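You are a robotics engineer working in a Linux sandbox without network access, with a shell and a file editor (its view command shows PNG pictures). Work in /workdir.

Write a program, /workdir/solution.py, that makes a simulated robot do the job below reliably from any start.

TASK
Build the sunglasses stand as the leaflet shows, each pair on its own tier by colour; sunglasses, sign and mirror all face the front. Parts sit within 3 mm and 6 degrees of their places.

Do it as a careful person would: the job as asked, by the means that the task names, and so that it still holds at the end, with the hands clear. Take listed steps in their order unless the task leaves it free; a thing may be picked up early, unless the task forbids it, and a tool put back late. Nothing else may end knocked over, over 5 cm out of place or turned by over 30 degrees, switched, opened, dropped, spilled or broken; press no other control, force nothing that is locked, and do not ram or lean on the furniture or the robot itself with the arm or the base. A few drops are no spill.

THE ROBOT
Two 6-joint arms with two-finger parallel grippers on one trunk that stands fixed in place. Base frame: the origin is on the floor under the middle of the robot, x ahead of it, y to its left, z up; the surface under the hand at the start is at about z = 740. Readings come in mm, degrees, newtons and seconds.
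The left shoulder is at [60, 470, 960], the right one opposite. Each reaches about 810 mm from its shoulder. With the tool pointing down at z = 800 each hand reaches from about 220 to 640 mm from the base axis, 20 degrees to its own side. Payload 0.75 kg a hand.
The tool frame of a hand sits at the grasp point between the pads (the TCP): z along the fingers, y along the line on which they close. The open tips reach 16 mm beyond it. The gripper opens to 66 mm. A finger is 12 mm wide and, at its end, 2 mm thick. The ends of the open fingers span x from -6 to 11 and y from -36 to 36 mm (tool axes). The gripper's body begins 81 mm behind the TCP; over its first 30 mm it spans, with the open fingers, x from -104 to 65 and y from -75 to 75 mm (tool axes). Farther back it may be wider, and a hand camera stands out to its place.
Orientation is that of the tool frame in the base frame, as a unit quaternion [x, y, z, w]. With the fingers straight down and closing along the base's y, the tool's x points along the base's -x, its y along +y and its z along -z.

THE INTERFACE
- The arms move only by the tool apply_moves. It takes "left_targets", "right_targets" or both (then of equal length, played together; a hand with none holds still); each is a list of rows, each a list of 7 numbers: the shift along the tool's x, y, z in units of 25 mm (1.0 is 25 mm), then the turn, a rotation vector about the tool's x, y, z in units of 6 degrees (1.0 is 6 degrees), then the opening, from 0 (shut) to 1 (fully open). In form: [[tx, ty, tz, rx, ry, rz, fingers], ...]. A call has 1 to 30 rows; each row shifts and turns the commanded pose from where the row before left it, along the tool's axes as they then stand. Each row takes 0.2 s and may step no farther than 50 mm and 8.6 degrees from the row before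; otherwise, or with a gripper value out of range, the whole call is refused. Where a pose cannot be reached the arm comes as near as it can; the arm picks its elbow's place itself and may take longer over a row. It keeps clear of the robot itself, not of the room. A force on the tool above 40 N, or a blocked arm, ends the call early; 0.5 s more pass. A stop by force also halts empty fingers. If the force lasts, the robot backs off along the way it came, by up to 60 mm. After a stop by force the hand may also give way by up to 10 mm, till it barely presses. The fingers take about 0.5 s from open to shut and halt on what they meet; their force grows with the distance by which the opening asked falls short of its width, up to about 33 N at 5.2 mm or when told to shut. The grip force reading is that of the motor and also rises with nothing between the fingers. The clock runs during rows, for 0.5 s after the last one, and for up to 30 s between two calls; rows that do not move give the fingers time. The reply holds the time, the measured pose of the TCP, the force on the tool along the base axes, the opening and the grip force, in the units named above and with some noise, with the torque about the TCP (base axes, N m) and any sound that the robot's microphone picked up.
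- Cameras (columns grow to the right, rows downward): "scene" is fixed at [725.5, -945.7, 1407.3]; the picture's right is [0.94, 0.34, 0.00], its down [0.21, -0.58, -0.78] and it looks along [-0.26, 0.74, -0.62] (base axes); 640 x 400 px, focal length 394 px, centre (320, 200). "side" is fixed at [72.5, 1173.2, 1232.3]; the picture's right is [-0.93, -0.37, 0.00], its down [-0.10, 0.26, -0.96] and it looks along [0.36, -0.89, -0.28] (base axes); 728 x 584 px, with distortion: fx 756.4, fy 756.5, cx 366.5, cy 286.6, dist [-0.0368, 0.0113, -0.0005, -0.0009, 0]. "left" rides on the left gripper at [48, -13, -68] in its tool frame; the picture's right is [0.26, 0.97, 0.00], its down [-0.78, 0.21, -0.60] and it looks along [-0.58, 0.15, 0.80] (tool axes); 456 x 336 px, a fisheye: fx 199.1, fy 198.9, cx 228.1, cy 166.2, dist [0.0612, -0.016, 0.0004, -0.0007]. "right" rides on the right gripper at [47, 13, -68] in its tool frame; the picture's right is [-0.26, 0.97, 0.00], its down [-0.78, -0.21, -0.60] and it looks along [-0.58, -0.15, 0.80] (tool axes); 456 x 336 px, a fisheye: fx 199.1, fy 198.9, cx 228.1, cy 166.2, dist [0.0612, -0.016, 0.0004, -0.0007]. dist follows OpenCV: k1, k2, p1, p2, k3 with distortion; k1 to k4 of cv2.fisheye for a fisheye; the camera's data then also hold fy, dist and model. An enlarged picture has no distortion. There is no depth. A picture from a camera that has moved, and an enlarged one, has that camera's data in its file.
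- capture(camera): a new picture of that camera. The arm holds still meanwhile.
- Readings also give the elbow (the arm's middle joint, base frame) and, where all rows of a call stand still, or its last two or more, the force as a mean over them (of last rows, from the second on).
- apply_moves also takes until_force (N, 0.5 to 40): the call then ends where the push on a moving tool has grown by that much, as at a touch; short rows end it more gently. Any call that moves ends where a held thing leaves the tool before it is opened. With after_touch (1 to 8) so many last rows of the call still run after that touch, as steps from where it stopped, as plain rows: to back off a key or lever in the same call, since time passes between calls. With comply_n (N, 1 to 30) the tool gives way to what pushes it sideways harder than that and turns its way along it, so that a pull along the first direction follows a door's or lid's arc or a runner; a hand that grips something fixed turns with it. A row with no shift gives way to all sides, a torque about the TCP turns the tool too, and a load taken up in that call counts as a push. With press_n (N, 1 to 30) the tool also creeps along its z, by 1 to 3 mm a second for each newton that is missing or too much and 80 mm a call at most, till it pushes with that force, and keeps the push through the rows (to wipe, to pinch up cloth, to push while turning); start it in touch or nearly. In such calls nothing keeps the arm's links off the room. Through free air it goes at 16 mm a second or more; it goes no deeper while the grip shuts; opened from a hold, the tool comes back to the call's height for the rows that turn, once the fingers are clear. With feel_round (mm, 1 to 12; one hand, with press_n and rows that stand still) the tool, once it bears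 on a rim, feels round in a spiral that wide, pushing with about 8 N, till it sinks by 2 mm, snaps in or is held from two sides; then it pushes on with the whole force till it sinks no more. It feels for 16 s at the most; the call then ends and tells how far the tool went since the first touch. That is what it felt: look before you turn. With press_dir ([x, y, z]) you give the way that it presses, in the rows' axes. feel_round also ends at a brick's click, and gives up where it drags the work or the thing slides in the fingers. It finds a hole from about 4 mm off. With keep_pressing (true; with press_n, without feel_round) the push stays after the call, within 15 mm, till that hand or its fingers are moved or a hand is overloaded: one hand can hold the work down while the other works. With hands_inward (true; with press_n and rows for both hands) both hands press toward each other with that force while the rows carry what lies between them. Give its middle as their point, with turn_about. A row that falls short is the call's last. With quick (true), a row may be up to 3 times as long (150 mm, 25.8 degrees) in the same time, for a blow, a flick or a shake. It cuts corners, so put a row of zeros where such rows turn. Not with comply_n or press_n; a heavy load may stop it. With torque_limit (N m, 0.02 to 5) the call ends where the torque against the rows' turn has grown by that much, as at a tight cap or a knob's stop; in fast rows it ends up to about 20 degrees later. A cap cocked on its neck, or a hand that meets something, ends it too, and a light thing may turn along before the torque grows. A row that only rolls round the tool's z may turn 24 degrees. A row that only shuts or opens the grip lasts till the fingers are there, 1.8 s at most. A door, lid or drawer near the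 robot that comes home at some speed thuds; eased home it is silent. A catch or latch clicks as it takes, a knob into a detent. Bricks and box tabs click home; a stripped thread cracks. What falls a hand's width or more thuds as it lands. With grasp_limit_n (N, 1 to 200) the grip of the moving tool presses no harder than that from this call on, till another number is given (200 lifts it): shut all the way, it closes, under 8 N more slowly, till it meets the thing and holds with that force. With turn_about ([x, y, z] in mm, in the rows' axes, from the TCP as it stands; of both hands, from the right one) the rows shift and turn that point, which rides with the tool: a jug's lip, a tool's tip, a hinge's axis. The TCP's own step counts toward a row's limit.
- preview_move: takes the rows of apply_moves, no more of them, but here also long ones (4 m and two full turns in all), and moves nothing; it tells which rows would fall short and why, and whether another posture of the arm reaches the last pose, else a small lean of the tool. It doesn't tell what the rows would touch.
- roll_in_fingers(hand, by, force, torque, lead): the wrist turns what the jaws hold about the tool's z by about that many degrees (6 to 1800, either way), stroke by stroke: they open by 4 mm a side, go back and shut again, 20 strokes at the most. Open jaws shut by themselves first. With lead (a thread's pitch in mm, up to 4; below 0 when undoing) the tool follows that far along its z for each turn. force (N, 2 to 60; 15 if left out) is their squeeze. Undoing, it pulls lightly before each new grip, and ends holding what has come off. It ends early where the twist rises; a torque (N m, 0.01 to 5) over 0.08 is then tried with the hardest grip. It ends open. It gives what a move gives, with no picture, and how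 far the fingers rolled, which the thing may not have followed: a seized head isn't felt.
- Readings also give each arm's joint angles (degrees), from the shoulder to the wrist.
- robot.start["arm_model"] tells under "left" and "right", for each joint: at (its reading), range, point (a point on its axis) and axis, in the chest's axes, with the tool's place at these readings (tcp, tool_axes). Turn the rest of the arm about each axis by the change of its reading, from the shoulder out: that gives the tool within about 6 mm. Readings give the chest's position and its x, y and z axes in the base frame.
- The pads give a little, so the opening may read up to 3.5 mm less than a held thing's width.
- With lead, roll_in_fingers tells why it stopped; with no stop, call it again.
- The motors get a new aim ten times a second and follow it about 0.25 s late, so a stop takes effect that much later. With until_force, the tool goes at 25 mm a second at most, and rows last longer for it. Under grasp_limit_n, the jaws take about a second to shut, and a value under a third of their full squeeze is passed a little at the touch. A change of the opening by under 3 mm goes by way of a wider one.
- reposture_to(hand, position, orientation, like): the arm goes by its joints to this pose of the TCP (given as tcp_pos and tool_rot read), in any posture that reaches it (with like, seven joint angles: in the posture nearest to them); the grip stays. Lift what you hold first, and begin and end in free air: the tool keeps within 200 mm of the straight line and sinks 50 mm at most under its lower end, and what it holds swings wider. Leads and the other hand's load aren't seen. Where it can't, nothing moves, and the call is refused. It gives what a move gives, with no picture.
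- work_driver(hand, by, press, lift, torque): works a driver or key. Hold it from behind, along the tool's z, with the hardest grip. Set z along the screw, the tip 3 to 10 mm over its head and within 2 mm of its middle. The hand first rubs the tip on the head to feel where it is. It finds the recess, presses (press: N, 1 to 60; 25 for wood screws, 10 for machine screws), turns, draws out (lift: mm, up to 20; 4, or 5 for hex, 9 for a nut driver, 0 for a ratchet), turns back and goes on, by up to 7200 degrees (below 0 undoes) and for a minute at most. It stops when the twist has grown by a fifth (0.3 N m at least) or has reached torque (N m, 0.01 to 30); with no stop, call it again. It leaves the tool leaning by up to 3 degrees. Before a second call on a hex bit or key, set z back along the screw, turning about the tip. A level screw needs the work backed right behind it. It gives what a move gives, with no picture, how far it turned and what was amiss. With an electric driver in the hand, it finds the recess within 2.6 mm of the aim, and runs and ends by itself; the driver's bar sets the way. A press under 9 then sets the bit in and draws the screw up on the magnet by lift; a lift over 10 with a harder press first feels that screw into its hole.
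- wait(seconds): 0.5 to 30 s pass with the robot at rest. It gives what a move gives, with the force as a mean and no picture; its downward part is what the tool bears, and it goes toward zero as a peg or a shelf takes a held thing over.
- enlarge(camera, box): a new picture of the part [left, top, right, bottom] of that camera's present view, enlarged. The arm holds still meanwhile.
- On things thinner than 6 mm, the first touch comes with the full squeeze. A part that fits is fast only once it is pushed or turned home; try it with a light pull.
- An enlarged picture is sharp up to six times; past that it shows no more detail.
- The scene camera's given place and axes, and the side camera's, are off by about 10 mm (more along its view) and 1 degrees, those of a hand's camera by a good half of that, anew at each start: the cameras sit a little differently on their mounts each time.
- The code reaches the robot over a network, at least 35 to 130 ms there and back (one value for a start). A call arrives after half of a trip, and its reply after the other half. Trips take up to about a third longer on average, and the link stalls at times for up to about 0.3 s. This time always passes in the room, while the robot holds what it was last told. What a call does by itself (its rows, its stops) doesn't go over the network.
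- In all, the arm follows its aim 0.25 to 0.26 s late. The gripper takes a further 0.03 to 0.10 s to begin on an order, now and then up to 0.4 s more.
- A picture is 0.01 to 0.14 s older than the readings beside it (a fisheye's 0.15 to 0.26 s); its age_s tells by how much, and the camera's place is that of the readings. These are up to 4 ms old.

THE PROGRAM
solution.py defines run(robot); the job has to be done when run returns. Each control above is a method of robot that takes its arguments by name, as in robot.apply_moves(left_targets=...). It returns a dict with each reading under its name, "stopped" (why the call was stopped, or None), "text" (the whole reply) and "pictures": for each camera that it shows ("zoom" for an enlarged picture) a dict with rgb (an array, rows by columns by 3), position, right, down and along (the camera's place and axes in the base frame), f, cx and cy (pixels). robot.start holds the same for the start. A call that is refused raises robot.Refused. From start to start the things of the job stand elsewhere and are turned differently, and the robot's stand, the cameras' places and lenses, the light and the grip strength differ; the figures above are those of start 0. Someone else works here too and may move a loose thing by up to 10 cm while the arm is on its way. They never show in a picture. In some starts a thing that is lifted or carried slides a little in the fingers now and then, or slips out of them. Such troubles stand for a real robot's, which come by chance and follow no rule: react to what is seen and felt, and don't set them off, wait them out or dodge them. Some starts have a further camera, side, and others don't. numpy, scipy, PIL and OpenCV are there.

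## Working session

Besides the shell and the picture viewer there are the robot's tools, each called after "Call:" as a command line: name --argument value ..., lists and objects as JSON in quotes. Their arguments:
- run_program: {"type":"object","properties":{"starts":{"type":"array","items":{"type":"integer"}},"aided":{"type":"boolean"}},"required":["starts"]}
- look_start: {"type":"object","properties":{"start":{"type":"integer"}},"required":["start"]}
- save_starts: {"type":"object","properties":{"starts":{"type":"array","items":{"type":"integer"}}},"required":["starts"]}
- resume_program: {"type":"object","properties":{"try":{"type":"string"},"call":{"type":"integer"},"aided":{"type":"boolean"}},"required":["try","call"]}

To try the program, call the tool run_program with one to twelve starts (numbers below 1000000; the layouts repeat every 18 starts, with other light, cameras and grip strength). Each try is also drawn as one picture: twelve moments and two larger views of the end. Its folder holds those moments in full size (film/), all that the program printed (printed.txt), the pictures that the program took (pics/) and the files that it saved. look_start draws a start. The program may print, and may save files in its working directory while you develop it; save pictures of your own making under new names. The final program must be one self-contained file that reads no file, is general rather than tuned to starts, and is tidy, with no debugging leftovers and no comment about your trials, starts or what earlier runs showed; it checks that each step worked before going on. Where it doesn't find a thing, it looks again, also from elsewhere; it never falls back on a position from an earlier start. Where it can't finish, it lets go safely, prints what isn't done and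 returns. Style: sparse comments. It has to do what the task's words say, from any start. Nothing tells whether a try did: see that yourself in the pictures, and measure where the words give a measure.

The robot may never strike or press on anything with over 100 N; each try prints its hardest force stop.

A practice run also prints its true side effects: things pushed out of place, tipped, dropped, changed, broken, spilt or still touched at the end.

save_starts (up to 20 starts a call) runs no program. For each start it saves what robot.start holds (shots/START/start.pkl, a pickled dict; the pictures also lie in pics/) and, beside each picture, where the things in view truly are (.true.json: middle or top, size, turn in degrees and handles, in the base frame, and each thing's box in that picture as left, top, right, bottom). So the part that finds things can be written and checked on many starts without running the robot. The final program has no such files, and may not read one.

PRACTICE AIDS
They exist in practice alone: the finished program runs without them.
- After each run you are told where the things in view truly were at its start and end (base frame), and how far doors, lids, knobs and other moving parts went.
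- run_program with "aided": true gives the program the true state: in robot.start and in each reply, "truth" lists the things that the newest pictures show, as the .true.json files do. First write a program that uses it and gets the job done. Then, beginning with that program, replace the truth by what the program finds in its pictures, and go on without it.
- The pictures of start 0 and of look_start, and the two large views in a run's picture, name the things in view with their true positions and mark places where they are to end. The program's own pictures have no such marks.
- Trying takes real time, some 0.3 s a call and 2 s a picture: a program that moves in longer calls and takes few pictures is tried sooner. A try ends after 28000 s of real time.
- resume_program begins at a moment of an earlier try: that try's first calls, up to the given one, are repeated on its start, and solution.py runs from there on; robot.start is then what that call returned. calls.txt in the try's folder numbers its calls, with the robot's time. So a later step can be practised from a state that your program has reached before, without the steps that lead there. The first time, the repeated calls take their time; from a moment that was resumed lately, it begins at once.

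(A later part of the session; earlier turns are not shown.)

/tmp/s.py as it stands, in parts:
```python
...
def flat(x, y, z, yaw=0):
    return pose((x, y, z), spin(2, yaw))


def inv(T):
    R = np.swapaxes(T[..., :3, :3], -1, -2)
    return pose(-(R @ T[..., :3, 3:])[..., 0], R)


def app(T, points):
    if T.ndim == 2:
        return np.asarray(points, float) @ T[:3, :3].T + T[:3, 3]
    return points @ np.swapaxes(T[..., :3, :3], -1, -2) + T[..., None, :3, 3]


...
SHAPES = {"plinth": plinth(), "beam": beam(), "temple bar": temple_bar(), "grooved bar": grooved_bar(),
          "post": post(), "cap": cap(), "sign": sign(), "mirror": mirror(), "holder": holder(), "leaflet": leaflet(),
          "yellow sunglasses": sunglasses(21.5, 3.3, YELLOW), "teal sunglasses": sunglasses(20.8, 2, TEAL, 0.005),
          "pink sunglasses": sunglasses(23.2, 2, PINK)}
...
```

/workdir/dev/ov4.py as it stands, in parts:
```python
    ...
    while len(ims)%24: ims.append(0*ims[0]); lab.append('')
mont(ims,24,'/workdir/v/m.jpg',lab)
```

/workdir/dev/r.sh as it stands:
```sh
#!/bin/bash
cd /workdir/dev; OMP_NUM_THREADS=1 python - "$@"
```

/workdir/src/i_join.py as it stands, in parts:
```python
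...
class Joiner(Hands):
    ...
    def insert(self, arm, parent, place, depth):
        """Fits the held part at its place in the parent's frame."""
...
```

```bash
cd /workdir; ls runs/032_start181 runs/032_start181/pics | head -30; ls runs/032_start181/pics | wc -l; head -30 runs/032_start181/calls.txt; cat dev/smoke.py; cat src/dbg.py; cat dev/res.py; df -h /workdir | tail -1
```

```text
runs/032_start181:
calls.txt
film
film.png
pics
printed.txt
solution.py

runs/032_start181/pics:
000_left.json
000_left.png
000_right.json
000_right.png
000_scene.json
000_scene.png
000_side.json
000_side.png
002_zoom.json
002_zoom.png
004_zoom.json
004_zoom.png
006_zoom.json
006_zoom.png
009_zoom.json
009_zoom.png
015_zoom.json
015_zoom.png
017_zoom.json
017_zoom.png
020_zoom.json
346
1 1.2 s apply_moves
2 1.2 s enlarge
3 2.5 s apply_moves
4 2.6 s enlarge
5 3.8 s apply_moves
6 3.8 s enlarge
7 5.1 s apply_moves
8 5.1 s enlarge
9 6.0 s reposture_to
10 8.3 s apply_moves
11 9.1 s reposture_to
12 11.3 s apply_moves
13 11.3 s enlarge
14 15.3 s apply_moves
15 15.4 s enlarge
16 20.2 s apply_moves
17 20.3 s enlarge
18 23.5 s apply_moves
19 23.5 s enlarge
20 26.9 s apply_moves
21 26.9 s enlarge
22 30.4 s apply_moves
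23 33.8 s apply_moves
24 33.9 s enlarge
25 37.0 s apply_moves
26 37.0 s enlarge
27 40.9 s apply_moves
28 40.9 s enlarge
29 43.9 s apply_moves
30 43.9 s enlarge
from fake import *
run=sys.argv[1]; files=zooms(run); S=state(run)
class R(Robot):
    k=0
    def enlarge(s,camera,box):
        if s.k>=min(len(files),int(sys.argv[2])): raise SystemExit('smoke ok, %d pictures'%s.k)
        f=files[s.k]; s.k+=1; c=json.load(open(f[:-3]+'json')); c['rgb']=cv2.imread(f)[...,::-1].copy(); return {'pictures':{'zoom':c}}
r=R(int(run.split('start')[-1])); r.grab=20
said=[]; dbg.log=lambda *a:said.append(a[0]) if a[0].isupper() else None
try: J.run(r)
finally: print(said)
import pickle, time, os, numpy as np, cv2
ON = os.path.basename(os.path.dirname(os.getcwd())) == 'runs'
N = [0]; SHOT = [0]; MOVES = []; LOOKS = []; T0 = time.time()
def log(*a):
    if ON:
        with open('log.txt', 'a') as f: print('%4d' % (time.time() - T0), *a, file=f)
    else: print(*a)
np.set_printoptions(precision=1, suppress=True, linewidth=170)
def overlay(W, arm, pic, parts, name):
    import d_vision as D
    im = pic.rgb.copy()
    for p, col in parts:
        tr = D.Trace(pic, p.shape, W.predict(arm, p)[0], W.screens(arm, p), 3, 400)
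        for u, v in tr.uv: cv2.circle(im, (int(round(u * 8)), int(round(v * 8))), 4, col, -1, cv2.LINE_AA, 3)
    os.makedirs('o', exist_ok=True); cv2.imwrite('o/%s.jpg' % name, im[..., ::-1], [cv2.IMWRITE_JPEG_QUALITY, 90])
def short(k): return k.replace(' sunglasses', '').replace('temple bar', 'tbar').replace('grooved bar', 'gbar')
def looked(W, arm, pic, fits):
    JOB[0] = W
    if not ON: return
    N[0] += 1
    log('L%d' % N[0], arm.name[0], ' '.join('%s%s[%.2f %.2f %.2f n%d s%.1f]' % ('' if f.good else '!', short(p.kind), f.score, f.weakest, f.fill, f.n, f.strain) for p, f in fits.items()))
    overlay(W, arm, pic, [(p, (0, 255, 0) if f.good else (255, 0, 0)) for p, f in fits.items()], '%03d' % N[0])
    LOOKS.append(dict(n=N[0], shot=SHOT[0] - 1, arm=arm.name, f=pic.f, c=pic.c, white=pic.white, C=arm.camera(), eye=arm.eye(), width=arm.width, q=arm.q, parts=[(p.kind, p.where(), bool(p.hand), p.built, (fits[p].score, fits[p].n) if p in fits else (0, 0)) for p in W.parts]))
def found(W, arm, pic, parts):
    if not ON: return
    log('  found', ' '.join('%s%s %.2f' % (short(p.kind), p.T[:2, 3].round(), p.score) for p in parts))
    log('  tried', ' '.join('%s%s[%.2f %.2f %.2f]' % (short(k), T[:2, 3].round(), f.score, f.weakest, f.fill) for f, k, T in W.tried if f.score > .25))
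    if parts: overlay(W, arm, pic, [(p, (0, 255, 255) if p in parts else (0, 255, 0)) for p in W.parts if p.hand in (None, arm)], '%03d' % N[0])
def moved(arm, start, sent, path):
    MOVES.append(dict(arm=arm.name, start=start, sent=sent, path=np.array(path), cmd=arm.command, q=arm.q, force=arm.force, tau=arm.weight(arm.q), look=N[0]))
def save(W, name='state'):
    if not ON: return
    pickle.dump(dict(parts=[(p.kind, p.T, p.built) for p in W.parts], cal=[a.cal for a in W.arms], moves=MOVES, looks=LOOKS), open(name + '.pkl', 'wb'))

CALLS = [0]; LIMIT = [2400]; JOB = [None]
class Counted:
    def __init__(s, r): s.r = r; s.start = r.start; s.Refused = r.Refused
    def __getattr__(s, n):
        f = getattr(s.r, n)
        def g(**k):
            if time.time() - T0 > LIMIT[0]: save(JOB[0]); raise SystemExit('time limit')
            CALLS[0] += 1; out = f(**k)
            if out.get('stopped') or k.get('press_n'): log('  REPLY', out['stopped'], '|', ' '.join(l for l in out['text'].split('\n') if not l.startswith(('left_', 'right_', 'chest', 'time')))[:330])
            return out
        return g
def checkpoint(job, label=''):
    if not ON: return
    robot = job.arms[0].robot; shapes = [p.shape for p in job.parts]
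    mis = job.mishaps; job.mishaps = None
    for a in job.arms: a.robot = None
    for p in job.parts: p.shape = None
    os.makedirs('ck', exist_ok=True); pickle.dump(job, open('ck/%d.pkl' % CALLS[0], 'wb'))
    job.mishaps = mis
    for a in job.arms: a.robot = robot
    for p, s in zip(job.parts, shapes): p.shape = s
    log('CHECKPOINT', CALLS[0], label)
def restore(robot, run, call):
    import c_parts
    job = pickle.load(open('/workdir/runs/%s/ck/%d.pkl' % (run, call), 'rb')); CALLS[0] = call
    for a in job.arms: a.robot = Counted(robot) if robot else None
    job.mishaps = (c_parts.Trouble, np.linalg.LinAlgError) + ((robot.Refused,) if robot else ())
    for p in job.parts: p.shape = c_parts.SHAPES[p.kind]
    return job
from j_job import *
def run(robot):
    r,c=open('/workdir/dev/res.txt').read().split()
    job=dbg.restore(robot,r,int(c))
    print(job.build()); job.withdraw(); dbg.save(job)
/dev/vda        252G  7.8G   74G  10% /
```

View /workdir/runs/032_start181/film.png

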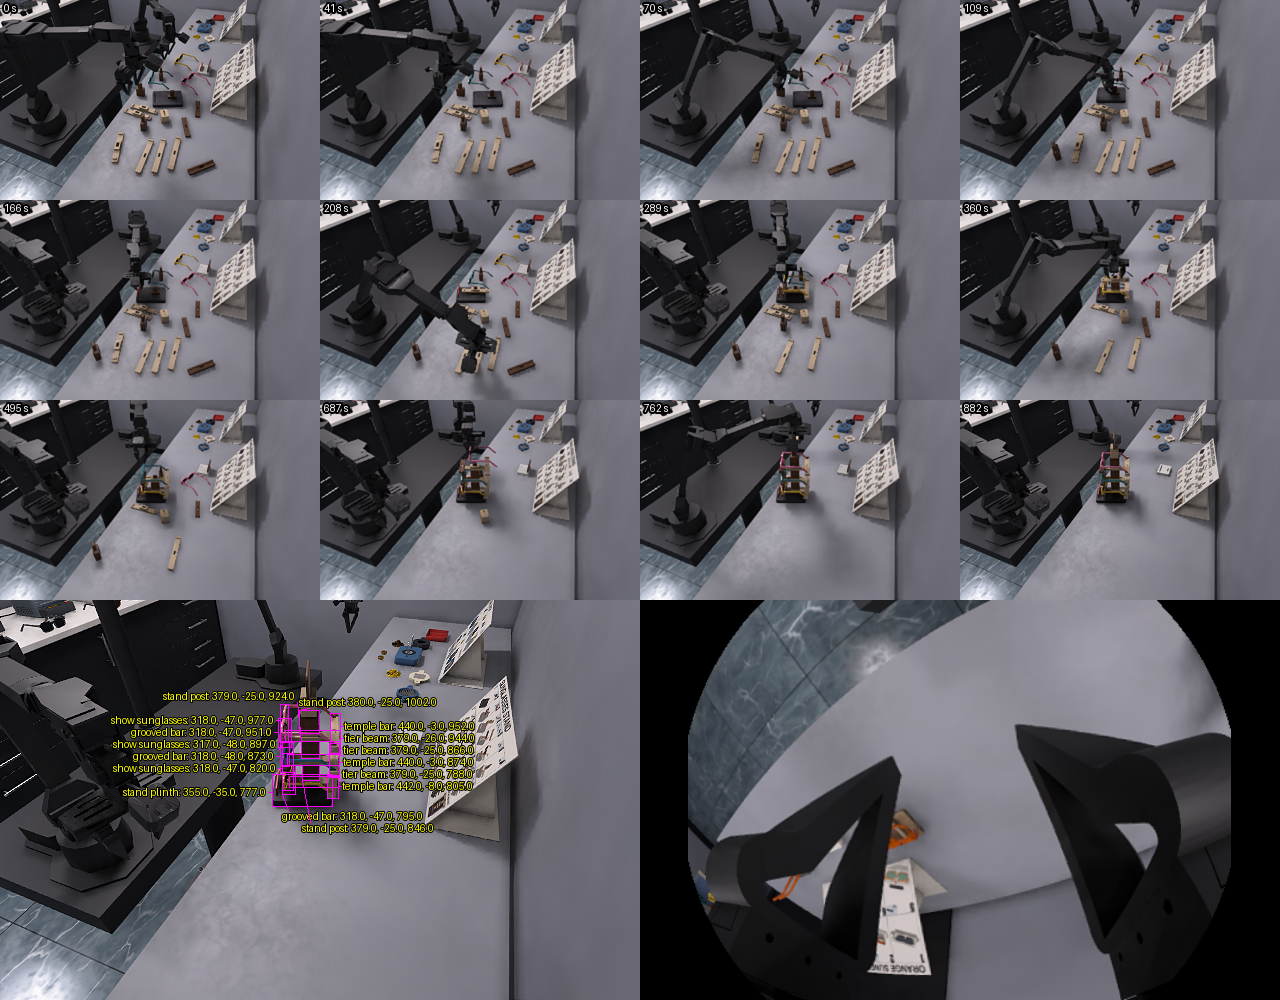

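```bash
cd /workdir; cat > dev/pm.py <<'EOF'
"""pm.py RUN cols scale from to | n n n : montage of the run's own pictures by call number"""
import sys,glob,cv2,numpy as np,os
run,cols,sc=sys.argv[1],int(sys.argv[2]),float(sys.argv[3]); a=sys.argv[4:]
fs={int(os.path.basename(f).split('_')[0]):f for f in glob.glob('/workdir/runs/%s/pics/*_zoom.png'%run)}
if len(a)==1 and '-' in a[0]:
    lo,hi=map(int,a[0].split('-')); ns=[n for n in sorted(fs) if lo<=n<=hi]
else: ns=list(map(int,a))
W,H=int(456*sc),int(336*sc); ims=[]
for n in ns:
    im=cv2.imread(fs[n]); s=min(W/im.shape[1],H/im.shape[0]); im=cv2.resize(im,None,fx=s,fy=s,interpolation=cv2.INTER_AREA)
    o=np.zeros((H,W,3),np.uint8); o[:im.shape[0],:im.shape[1]]=im[:H,:W]; cv2.putText(o,str(n),(3,14),0,0.5,(0,255,255),1); ims.append(o)
while len(ims)%cols: ims.append(np.zeros((H,W,3),np.uint8))
cv2.imwrite('/workdir/v/m.jpg',np.vstack([np.hstack(ims[i:i+cols]) for i in range(0,len(ims),cols)]),[1,88]); print(ns)
EOF
awk '$2>195 && $2<300 && $4=="enlarge"{printf "%s:%s ",$1,$2}' runs/032_start181/calls.txt; echo; python dev/pm.py 032_start181 5 0.65 135-205
```

```text
124:200.9 127:207.6 130:210.4 134:214.8 136:218.3 139:221.6 144:226.5 147:230.3 148:230.5 151:235.9 154:238.6 161:245.7 163:249.9 166:253.2 171:258.1 174:261.2 175:261.5 179:270.8 182:273.5 186:277.6 188:281.9 191:285.4 196:290.1 198:291.6 201:294.8 
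[136, 138, 141, 149, 153, 156, 160, 162, 166, 171, 174, 175, 179, 182, 190, 192, 195, 200, 204, 205]
```

View /workdir/v/m.jpg

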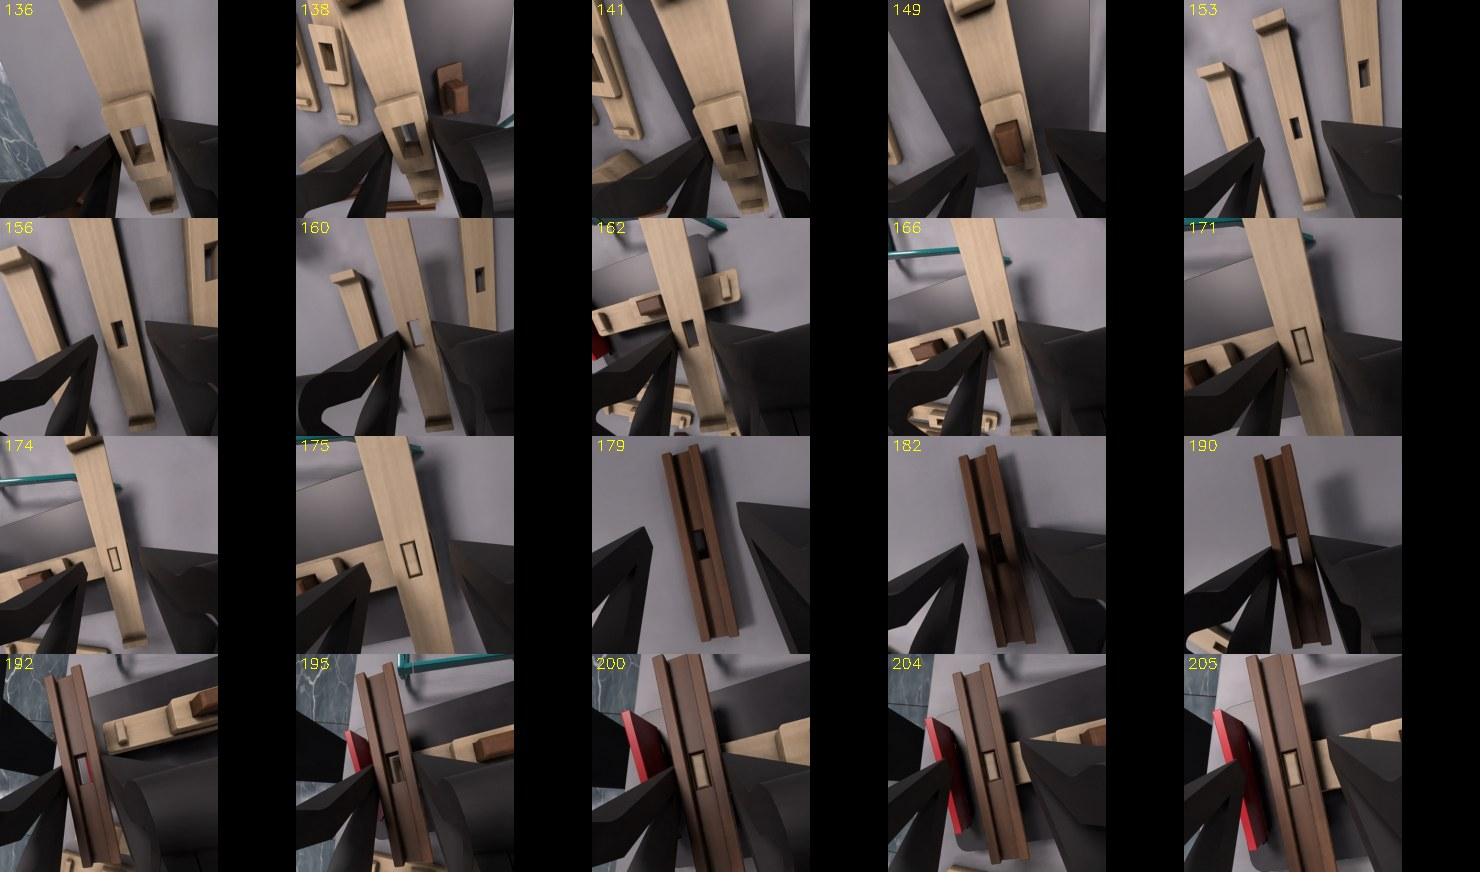

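```bash
cd /workdir; sed -i 's/W,H=int(456\*sc),int(336\*sc)/W,H=int(336*sc),int(336*sc)/' dev/pm.py; python dev/pm.py 032_start181 6 0.75 206-330
```

```text
[209, 213, 217, 219, 222, 228, 230, 233, 238, 241, 245, 247, 250, 258, 261, 264, 269, 271, 274, 282, 285, 288, 292, 295, 298, 303, 306, 307, 310, 313, 321, 323, 328, 330]
```

View /workdir/v/m.jpg

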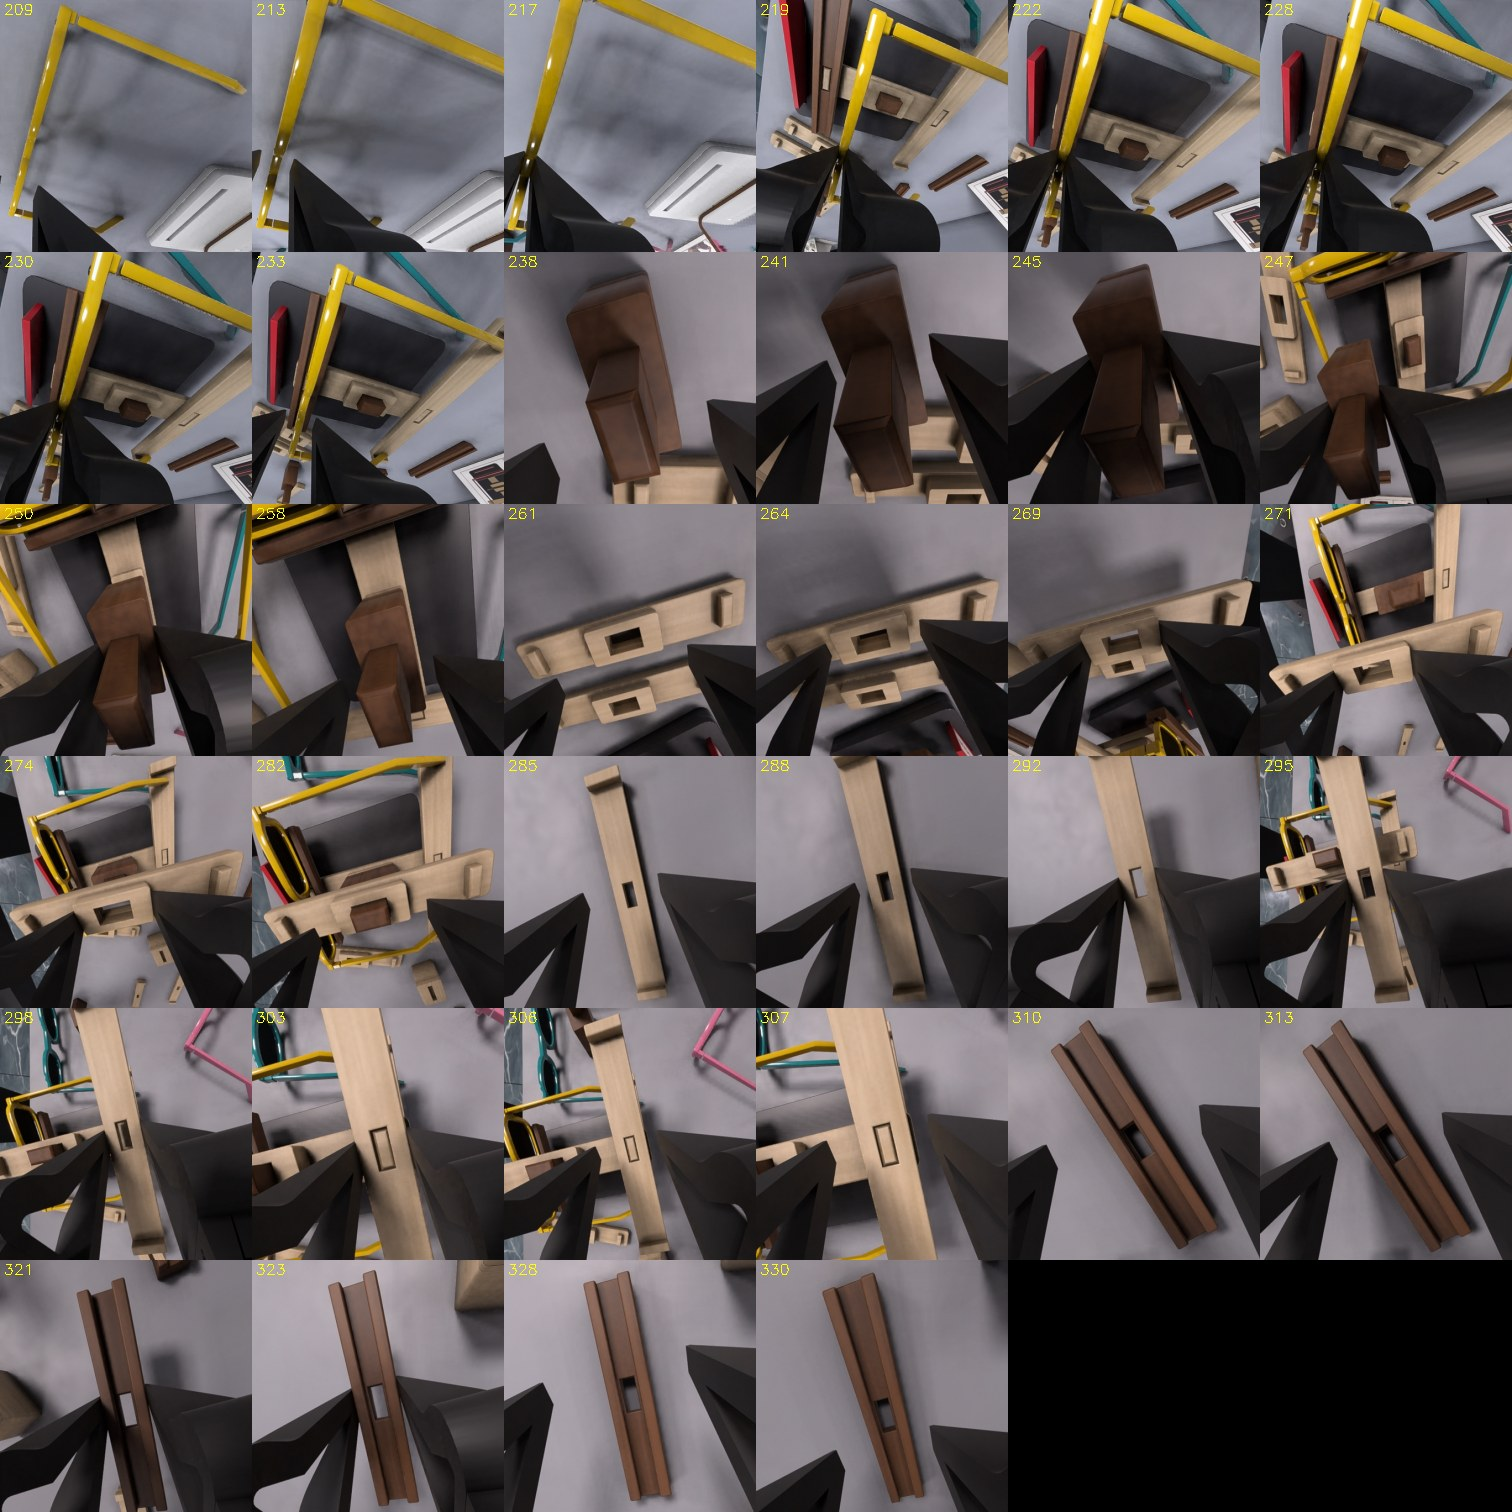

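```bash
cd /workdir; python dev/pm.py 032_start181 8 0.56 331-600
```

```text
[334, 338, 340, 343, 350, 354, 355, 359, 362, 366, 371, 374, 382, 388, 392, 395, 400, 403, 407, 410, 414, 421, 425, 428, 433, 435, 438, 445, 448, 451, 456, 458, 461, 467, 472, 475, 476, 479, 483, 487, 489, 494, 497, 500, 505, 509, 512, 517, 520, 521, 525, 528, 532, 535, 538, 543, 546, 549, 552, 557, 559, 563, 570, 574, 577, 584, 586, 589, 598]
```

View /workdir/v/m.jpg

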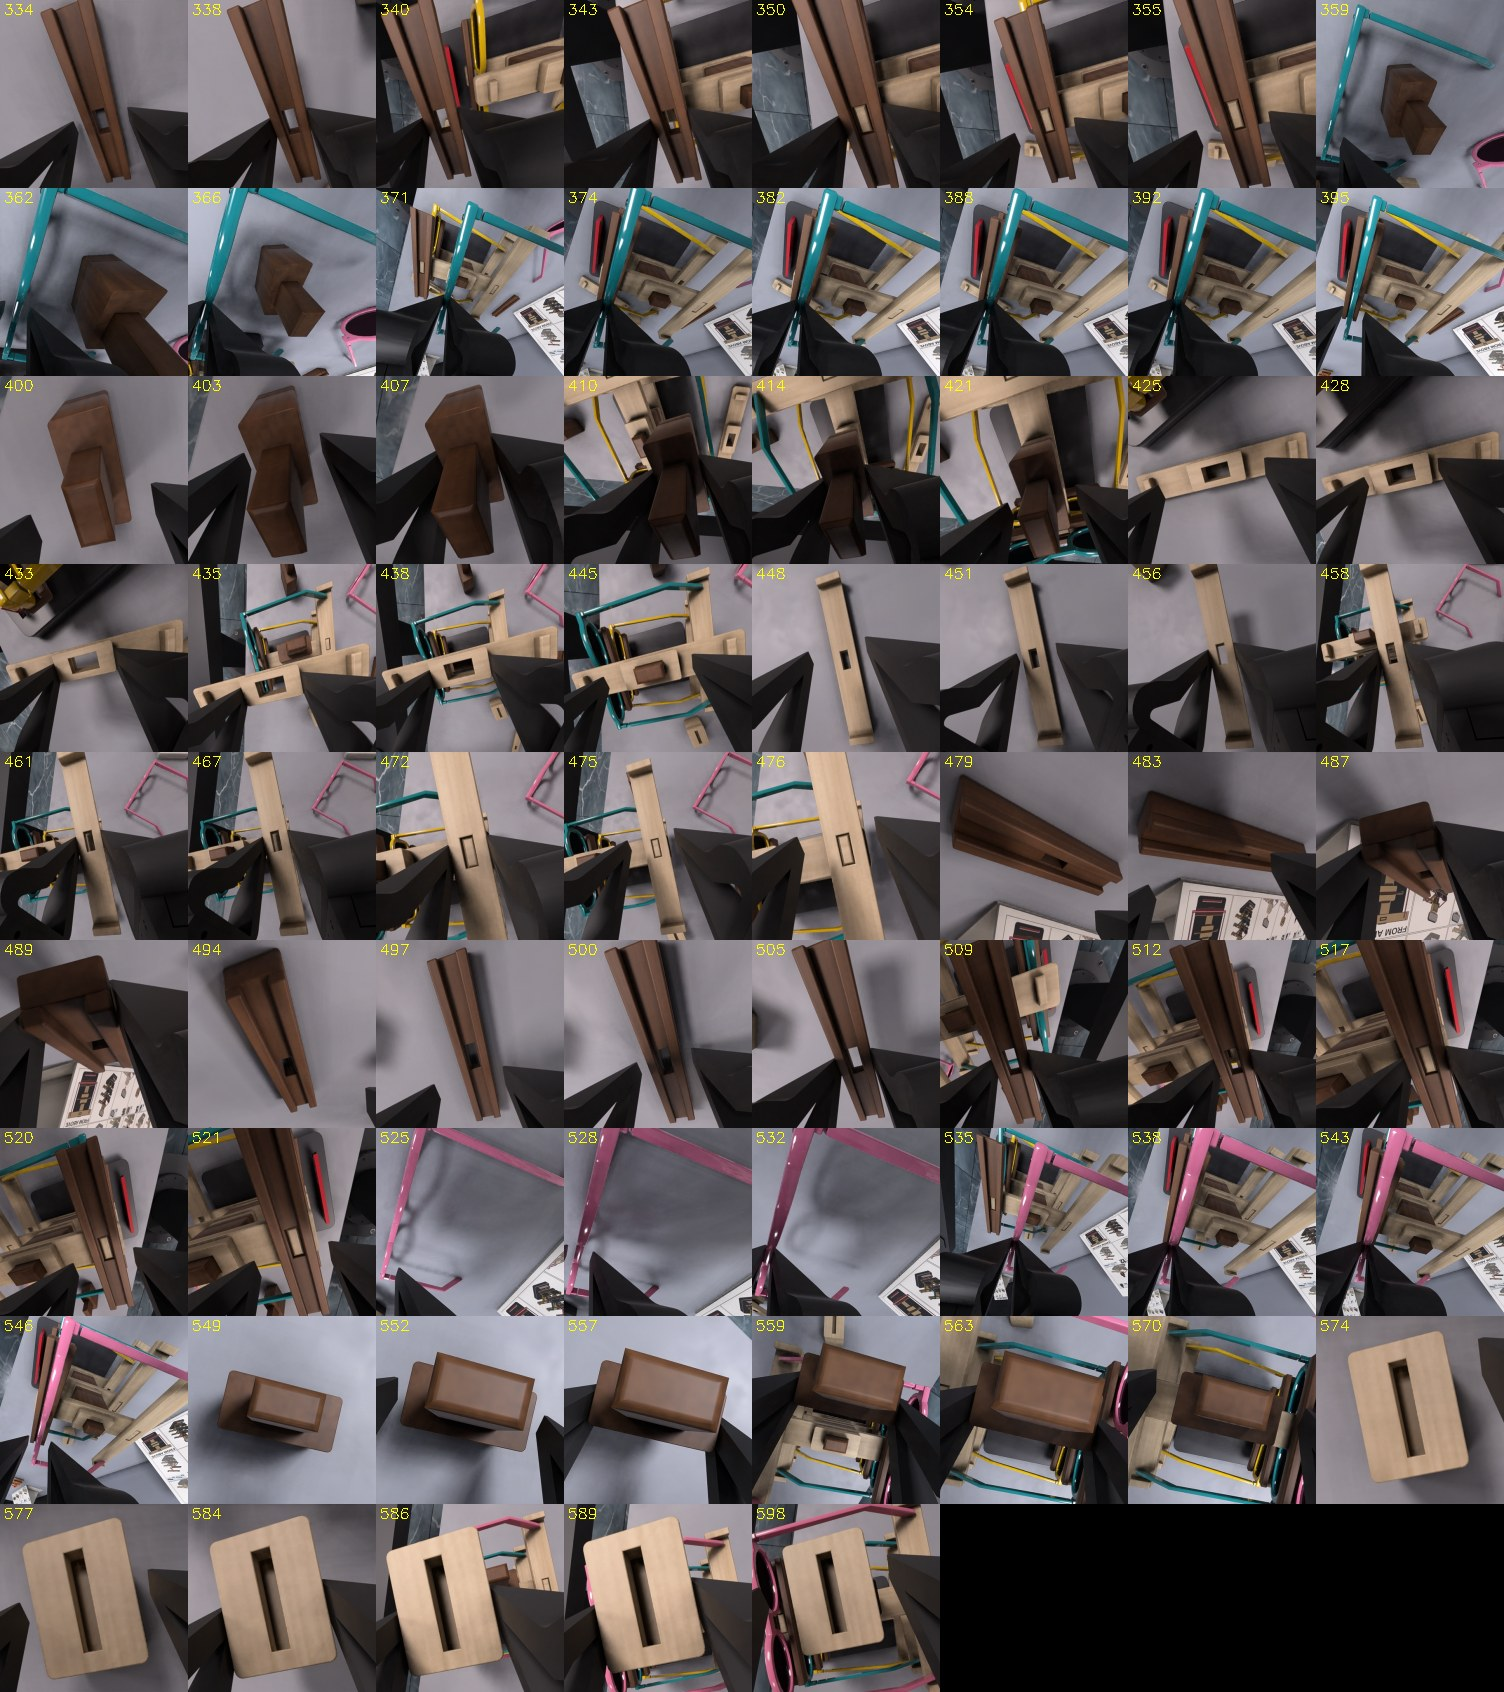

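```bash
cd /workdir; ls runs/032_start181/pics | grep png | tail -22 | tr '\n' ' '; python dev/pm.py 032_start181 3 1.5 371 395 435 445 535 546
```

```text
557_zoom.png 559_zoom.png 563_zoom.png 570_zoom.png 574_zoom.png 577_zoom.png 584_zoom.png 586_zoom.png 589_zoom.png 598_zoom.png 602_zoom.png 605_zoom.png 609_zoom.png 611_zoom.png 614_zoom.png 626_zoom.png 630_zoom.png 633_zoom.png 636_zoom.png 640_zoom.png 643_zoom.png 647_zoom.png [371, 395, 435, 445, 535, 546]
```

View /workdir/v/m.jpg

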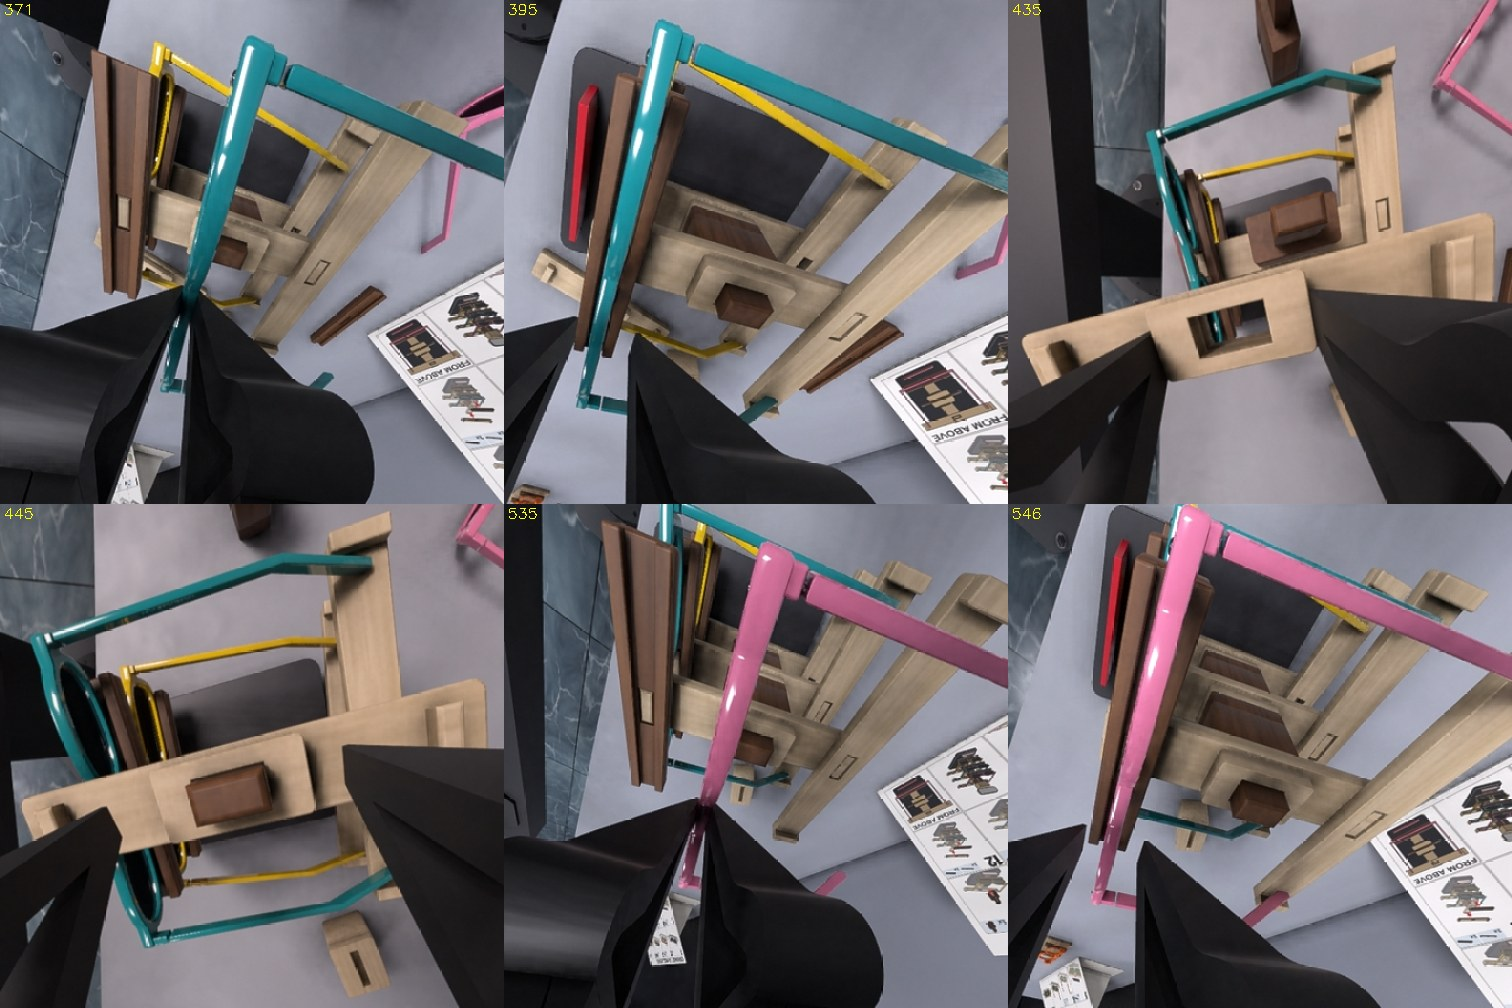

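```bash
cd /workdir; python dev/pm.py 032_start181 4 1.12 282 295 298 303 306 307 340 343 350 354 355 359
```

```text
[282, 295, 298, 303, 306, 307, 340, 343, 350, 354, 355, 359]
```

View /workdir/v/m.jpg

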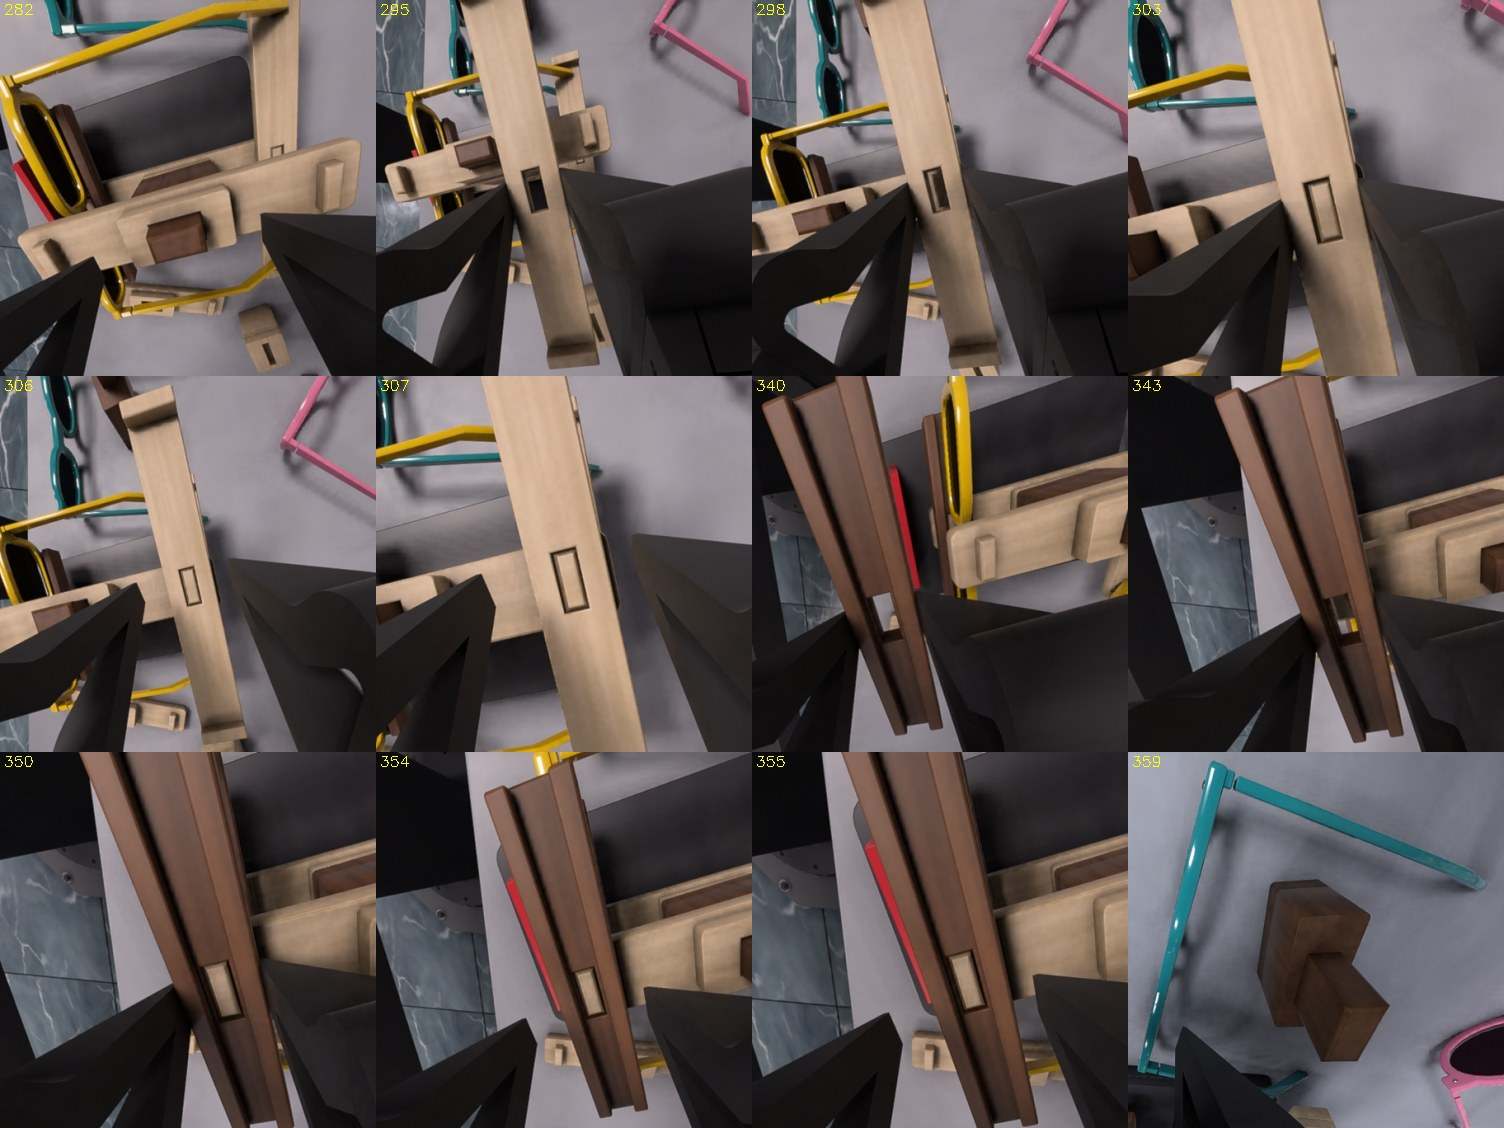

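```bash
cd /workdir; dev/r.sh <<'EOF'
from j_job import *
for name,kind,g,b in ((181,'teal sunglasses',(293,115,-82),(440,-3,-70)),(189,'pink sunglasses',(444,289,-89),(586,212,-5))):
    P=app(inv(flat(b[0],b[1],788,b[2]))@flat(g[0],g[1],740,g[2]),SHAPES[kind].edges[:,:3])
    m=(abs(P[:,0])<83)&(abs(P[:,1])<12)
    print(name,'points of the pair under the temple bar:',m.sum(),'along bar',P[m,0].min().round(),P[m,0].max().round(),'below by',-P[m,2].max().round())
EOF
tail -42 runs/032_start185/calls.txt | tr '\n' ';'; ls runs/032_start185/pics | grep png | tail -14 | tr '\n' ' '; python dev/pm.py 032_start185 5 0.9 490-560
```

```text
456 616.6 s enlarge;457 617.7 s apply_moves;458 619.3 s apply_moves;459 621.1 s apply_moves;460 621.2 s enlarge;461 624.3 s apply_moves;462 624.4 s enlarge;463 626.5 s apply_moves;464 627.8 s apply_moves;465 627.9 s enlarge;466 629.2 s apply_moves;467 630.1 s apply_moves;468 631.3 s apply_moves;469 632.6 s apply_moves;470 633.8 s apply_moves;471 635.3 s apply_moves;472 635.4 s enlarge;473 637.2 s apply_moves;474 643.8 s apply_moves;475 643.8 s enlarge;476 645.3 s apply_moves;477 646.6 s apply_moves;478 646.7 s enlarge;479 647.9 s apply_moves;480 649.5 s apply_moves;481 651.5 s apply_moves;482 651.5 s enlarge;483 656.1 s apply_moves;484 656.2 s enlarge;485 657.8 s apply_moves;486 659.2 s apply_moves;487 659.2 s enlarge;488 660.5 s apply_moves;489 661.4 s apply_moves;490 662.6 s apply_moves;491 665.3 s apply_moves;492 666.5 s apply_moves;493 668.0 s apply_moves;494 668.1 s enlarge;495 669.7 s apply_moves;496 675.9 s apply_moves;497 677.1 s apply_moves;492_zoom.png 495_zoom.png 499_zoom.png 503_zoom.png 507_zoom.png 509_zoom.png 512_zoom.png 519_zoom.png 522_zoom.png 525_zoom.png 530_zoom.png 532_zoom.png 535_zoom.png 542_zoom.png [492, 495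, 499, 503, 507, 509, 512, 519, 522, 525, 530, 532, 535, 542]Traceback (most recent call last):
  File "<stdin>", line 1, in <module>
ModuleNotFoundError: No module named 'j_job'
```

View /workdir/v/m.jpg

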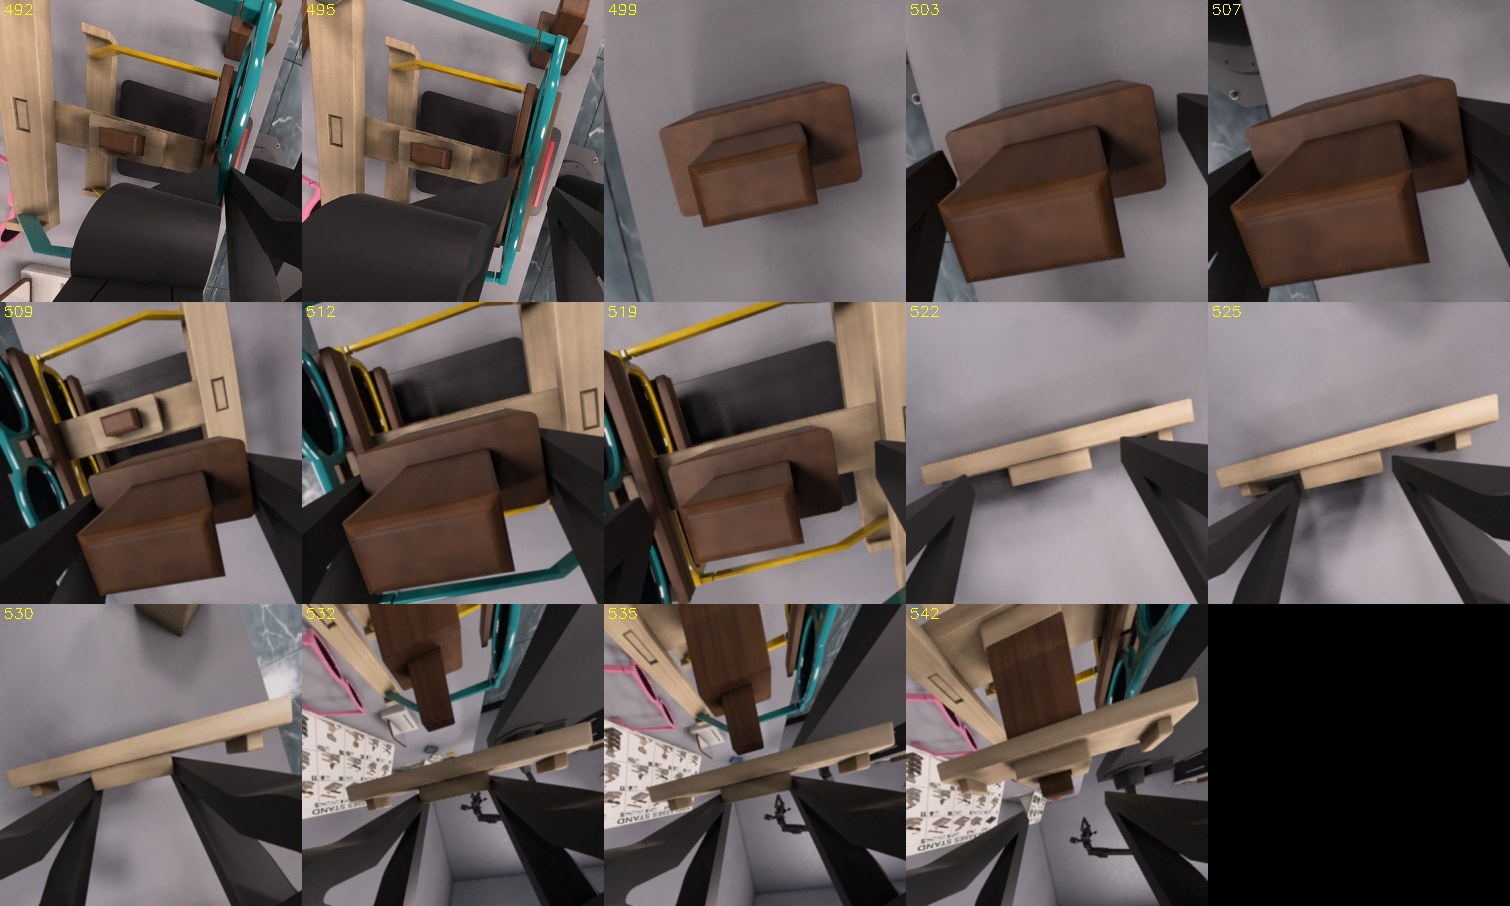

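```bash
cd /workdir; cat dev/r.sh; dev/r.sh <<'EOF'
import sys; sys.path.insert(0,'/workdir/src')
from j_job import *
for name,kind,g,b in ((181,'teal sunglasses',(293,115,-82),(440,-3,-70)),(189,'pink sunglasses',(444,289,-89),(586,212,-5))):
    P=app(inv(flat(b[0],b[1],788,b[2]))@flat(g[0],g[1],740,g[2]),SHAPES[kind].edges[:,:3])
    m=(abs(P[:,0])<83)&(abs(P[:,1])<12)
    print(name,'points of the pair under the temple bar:',m.sum(),'along bar',P[m,0].min().round(),P[m,0].max().round(),'below by',-P[m,2].max().round())
EOF
python dev/pm.py 032_start185 9 0.5 40-480
```

```text
#!/bin/bash
cd /workdir/dev; OMP_NUM_THREADS=1 python - "$@"
181 points of the pair under the temple bar: 64 along bar -72.0 -67.0 below by 19.0
189 points of the pair under the temple bar: 196 along bar -83.0 -8.0 below by 11.0
[41, 43, 46, 48, 51, 54, 59, 62, 68, 71, 74, 87, 90, 93, 98, 100, 106, 110, 113, 118, 120, 124, 139, 144, 147, 153, 158, 160, 163, 165, 167, 170, 175, 177, 180, 189, 192, 196, 200, 202, 206, 211, 214, 215, 219, 222, 227, 233, 235, 237, 239, 241, 244, 249, 251, 254, 260, 264, 265, 269, 272, 277, 279, 282, 291, 295, 297, 303, 308, 311, 313, 321, 325, 328, 333, 336, 342, 344, 347, 357, 360, 363, 367, 370, 373, 380, 383, 386, 391, 395, 397, 399, 401, 403, 406, 411, 413, 418, 420, 423, 430, 432, 435, 440, 443, 444, 447, 450, 455, 457, 460, 466, 469, 470, 474, 478]
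```

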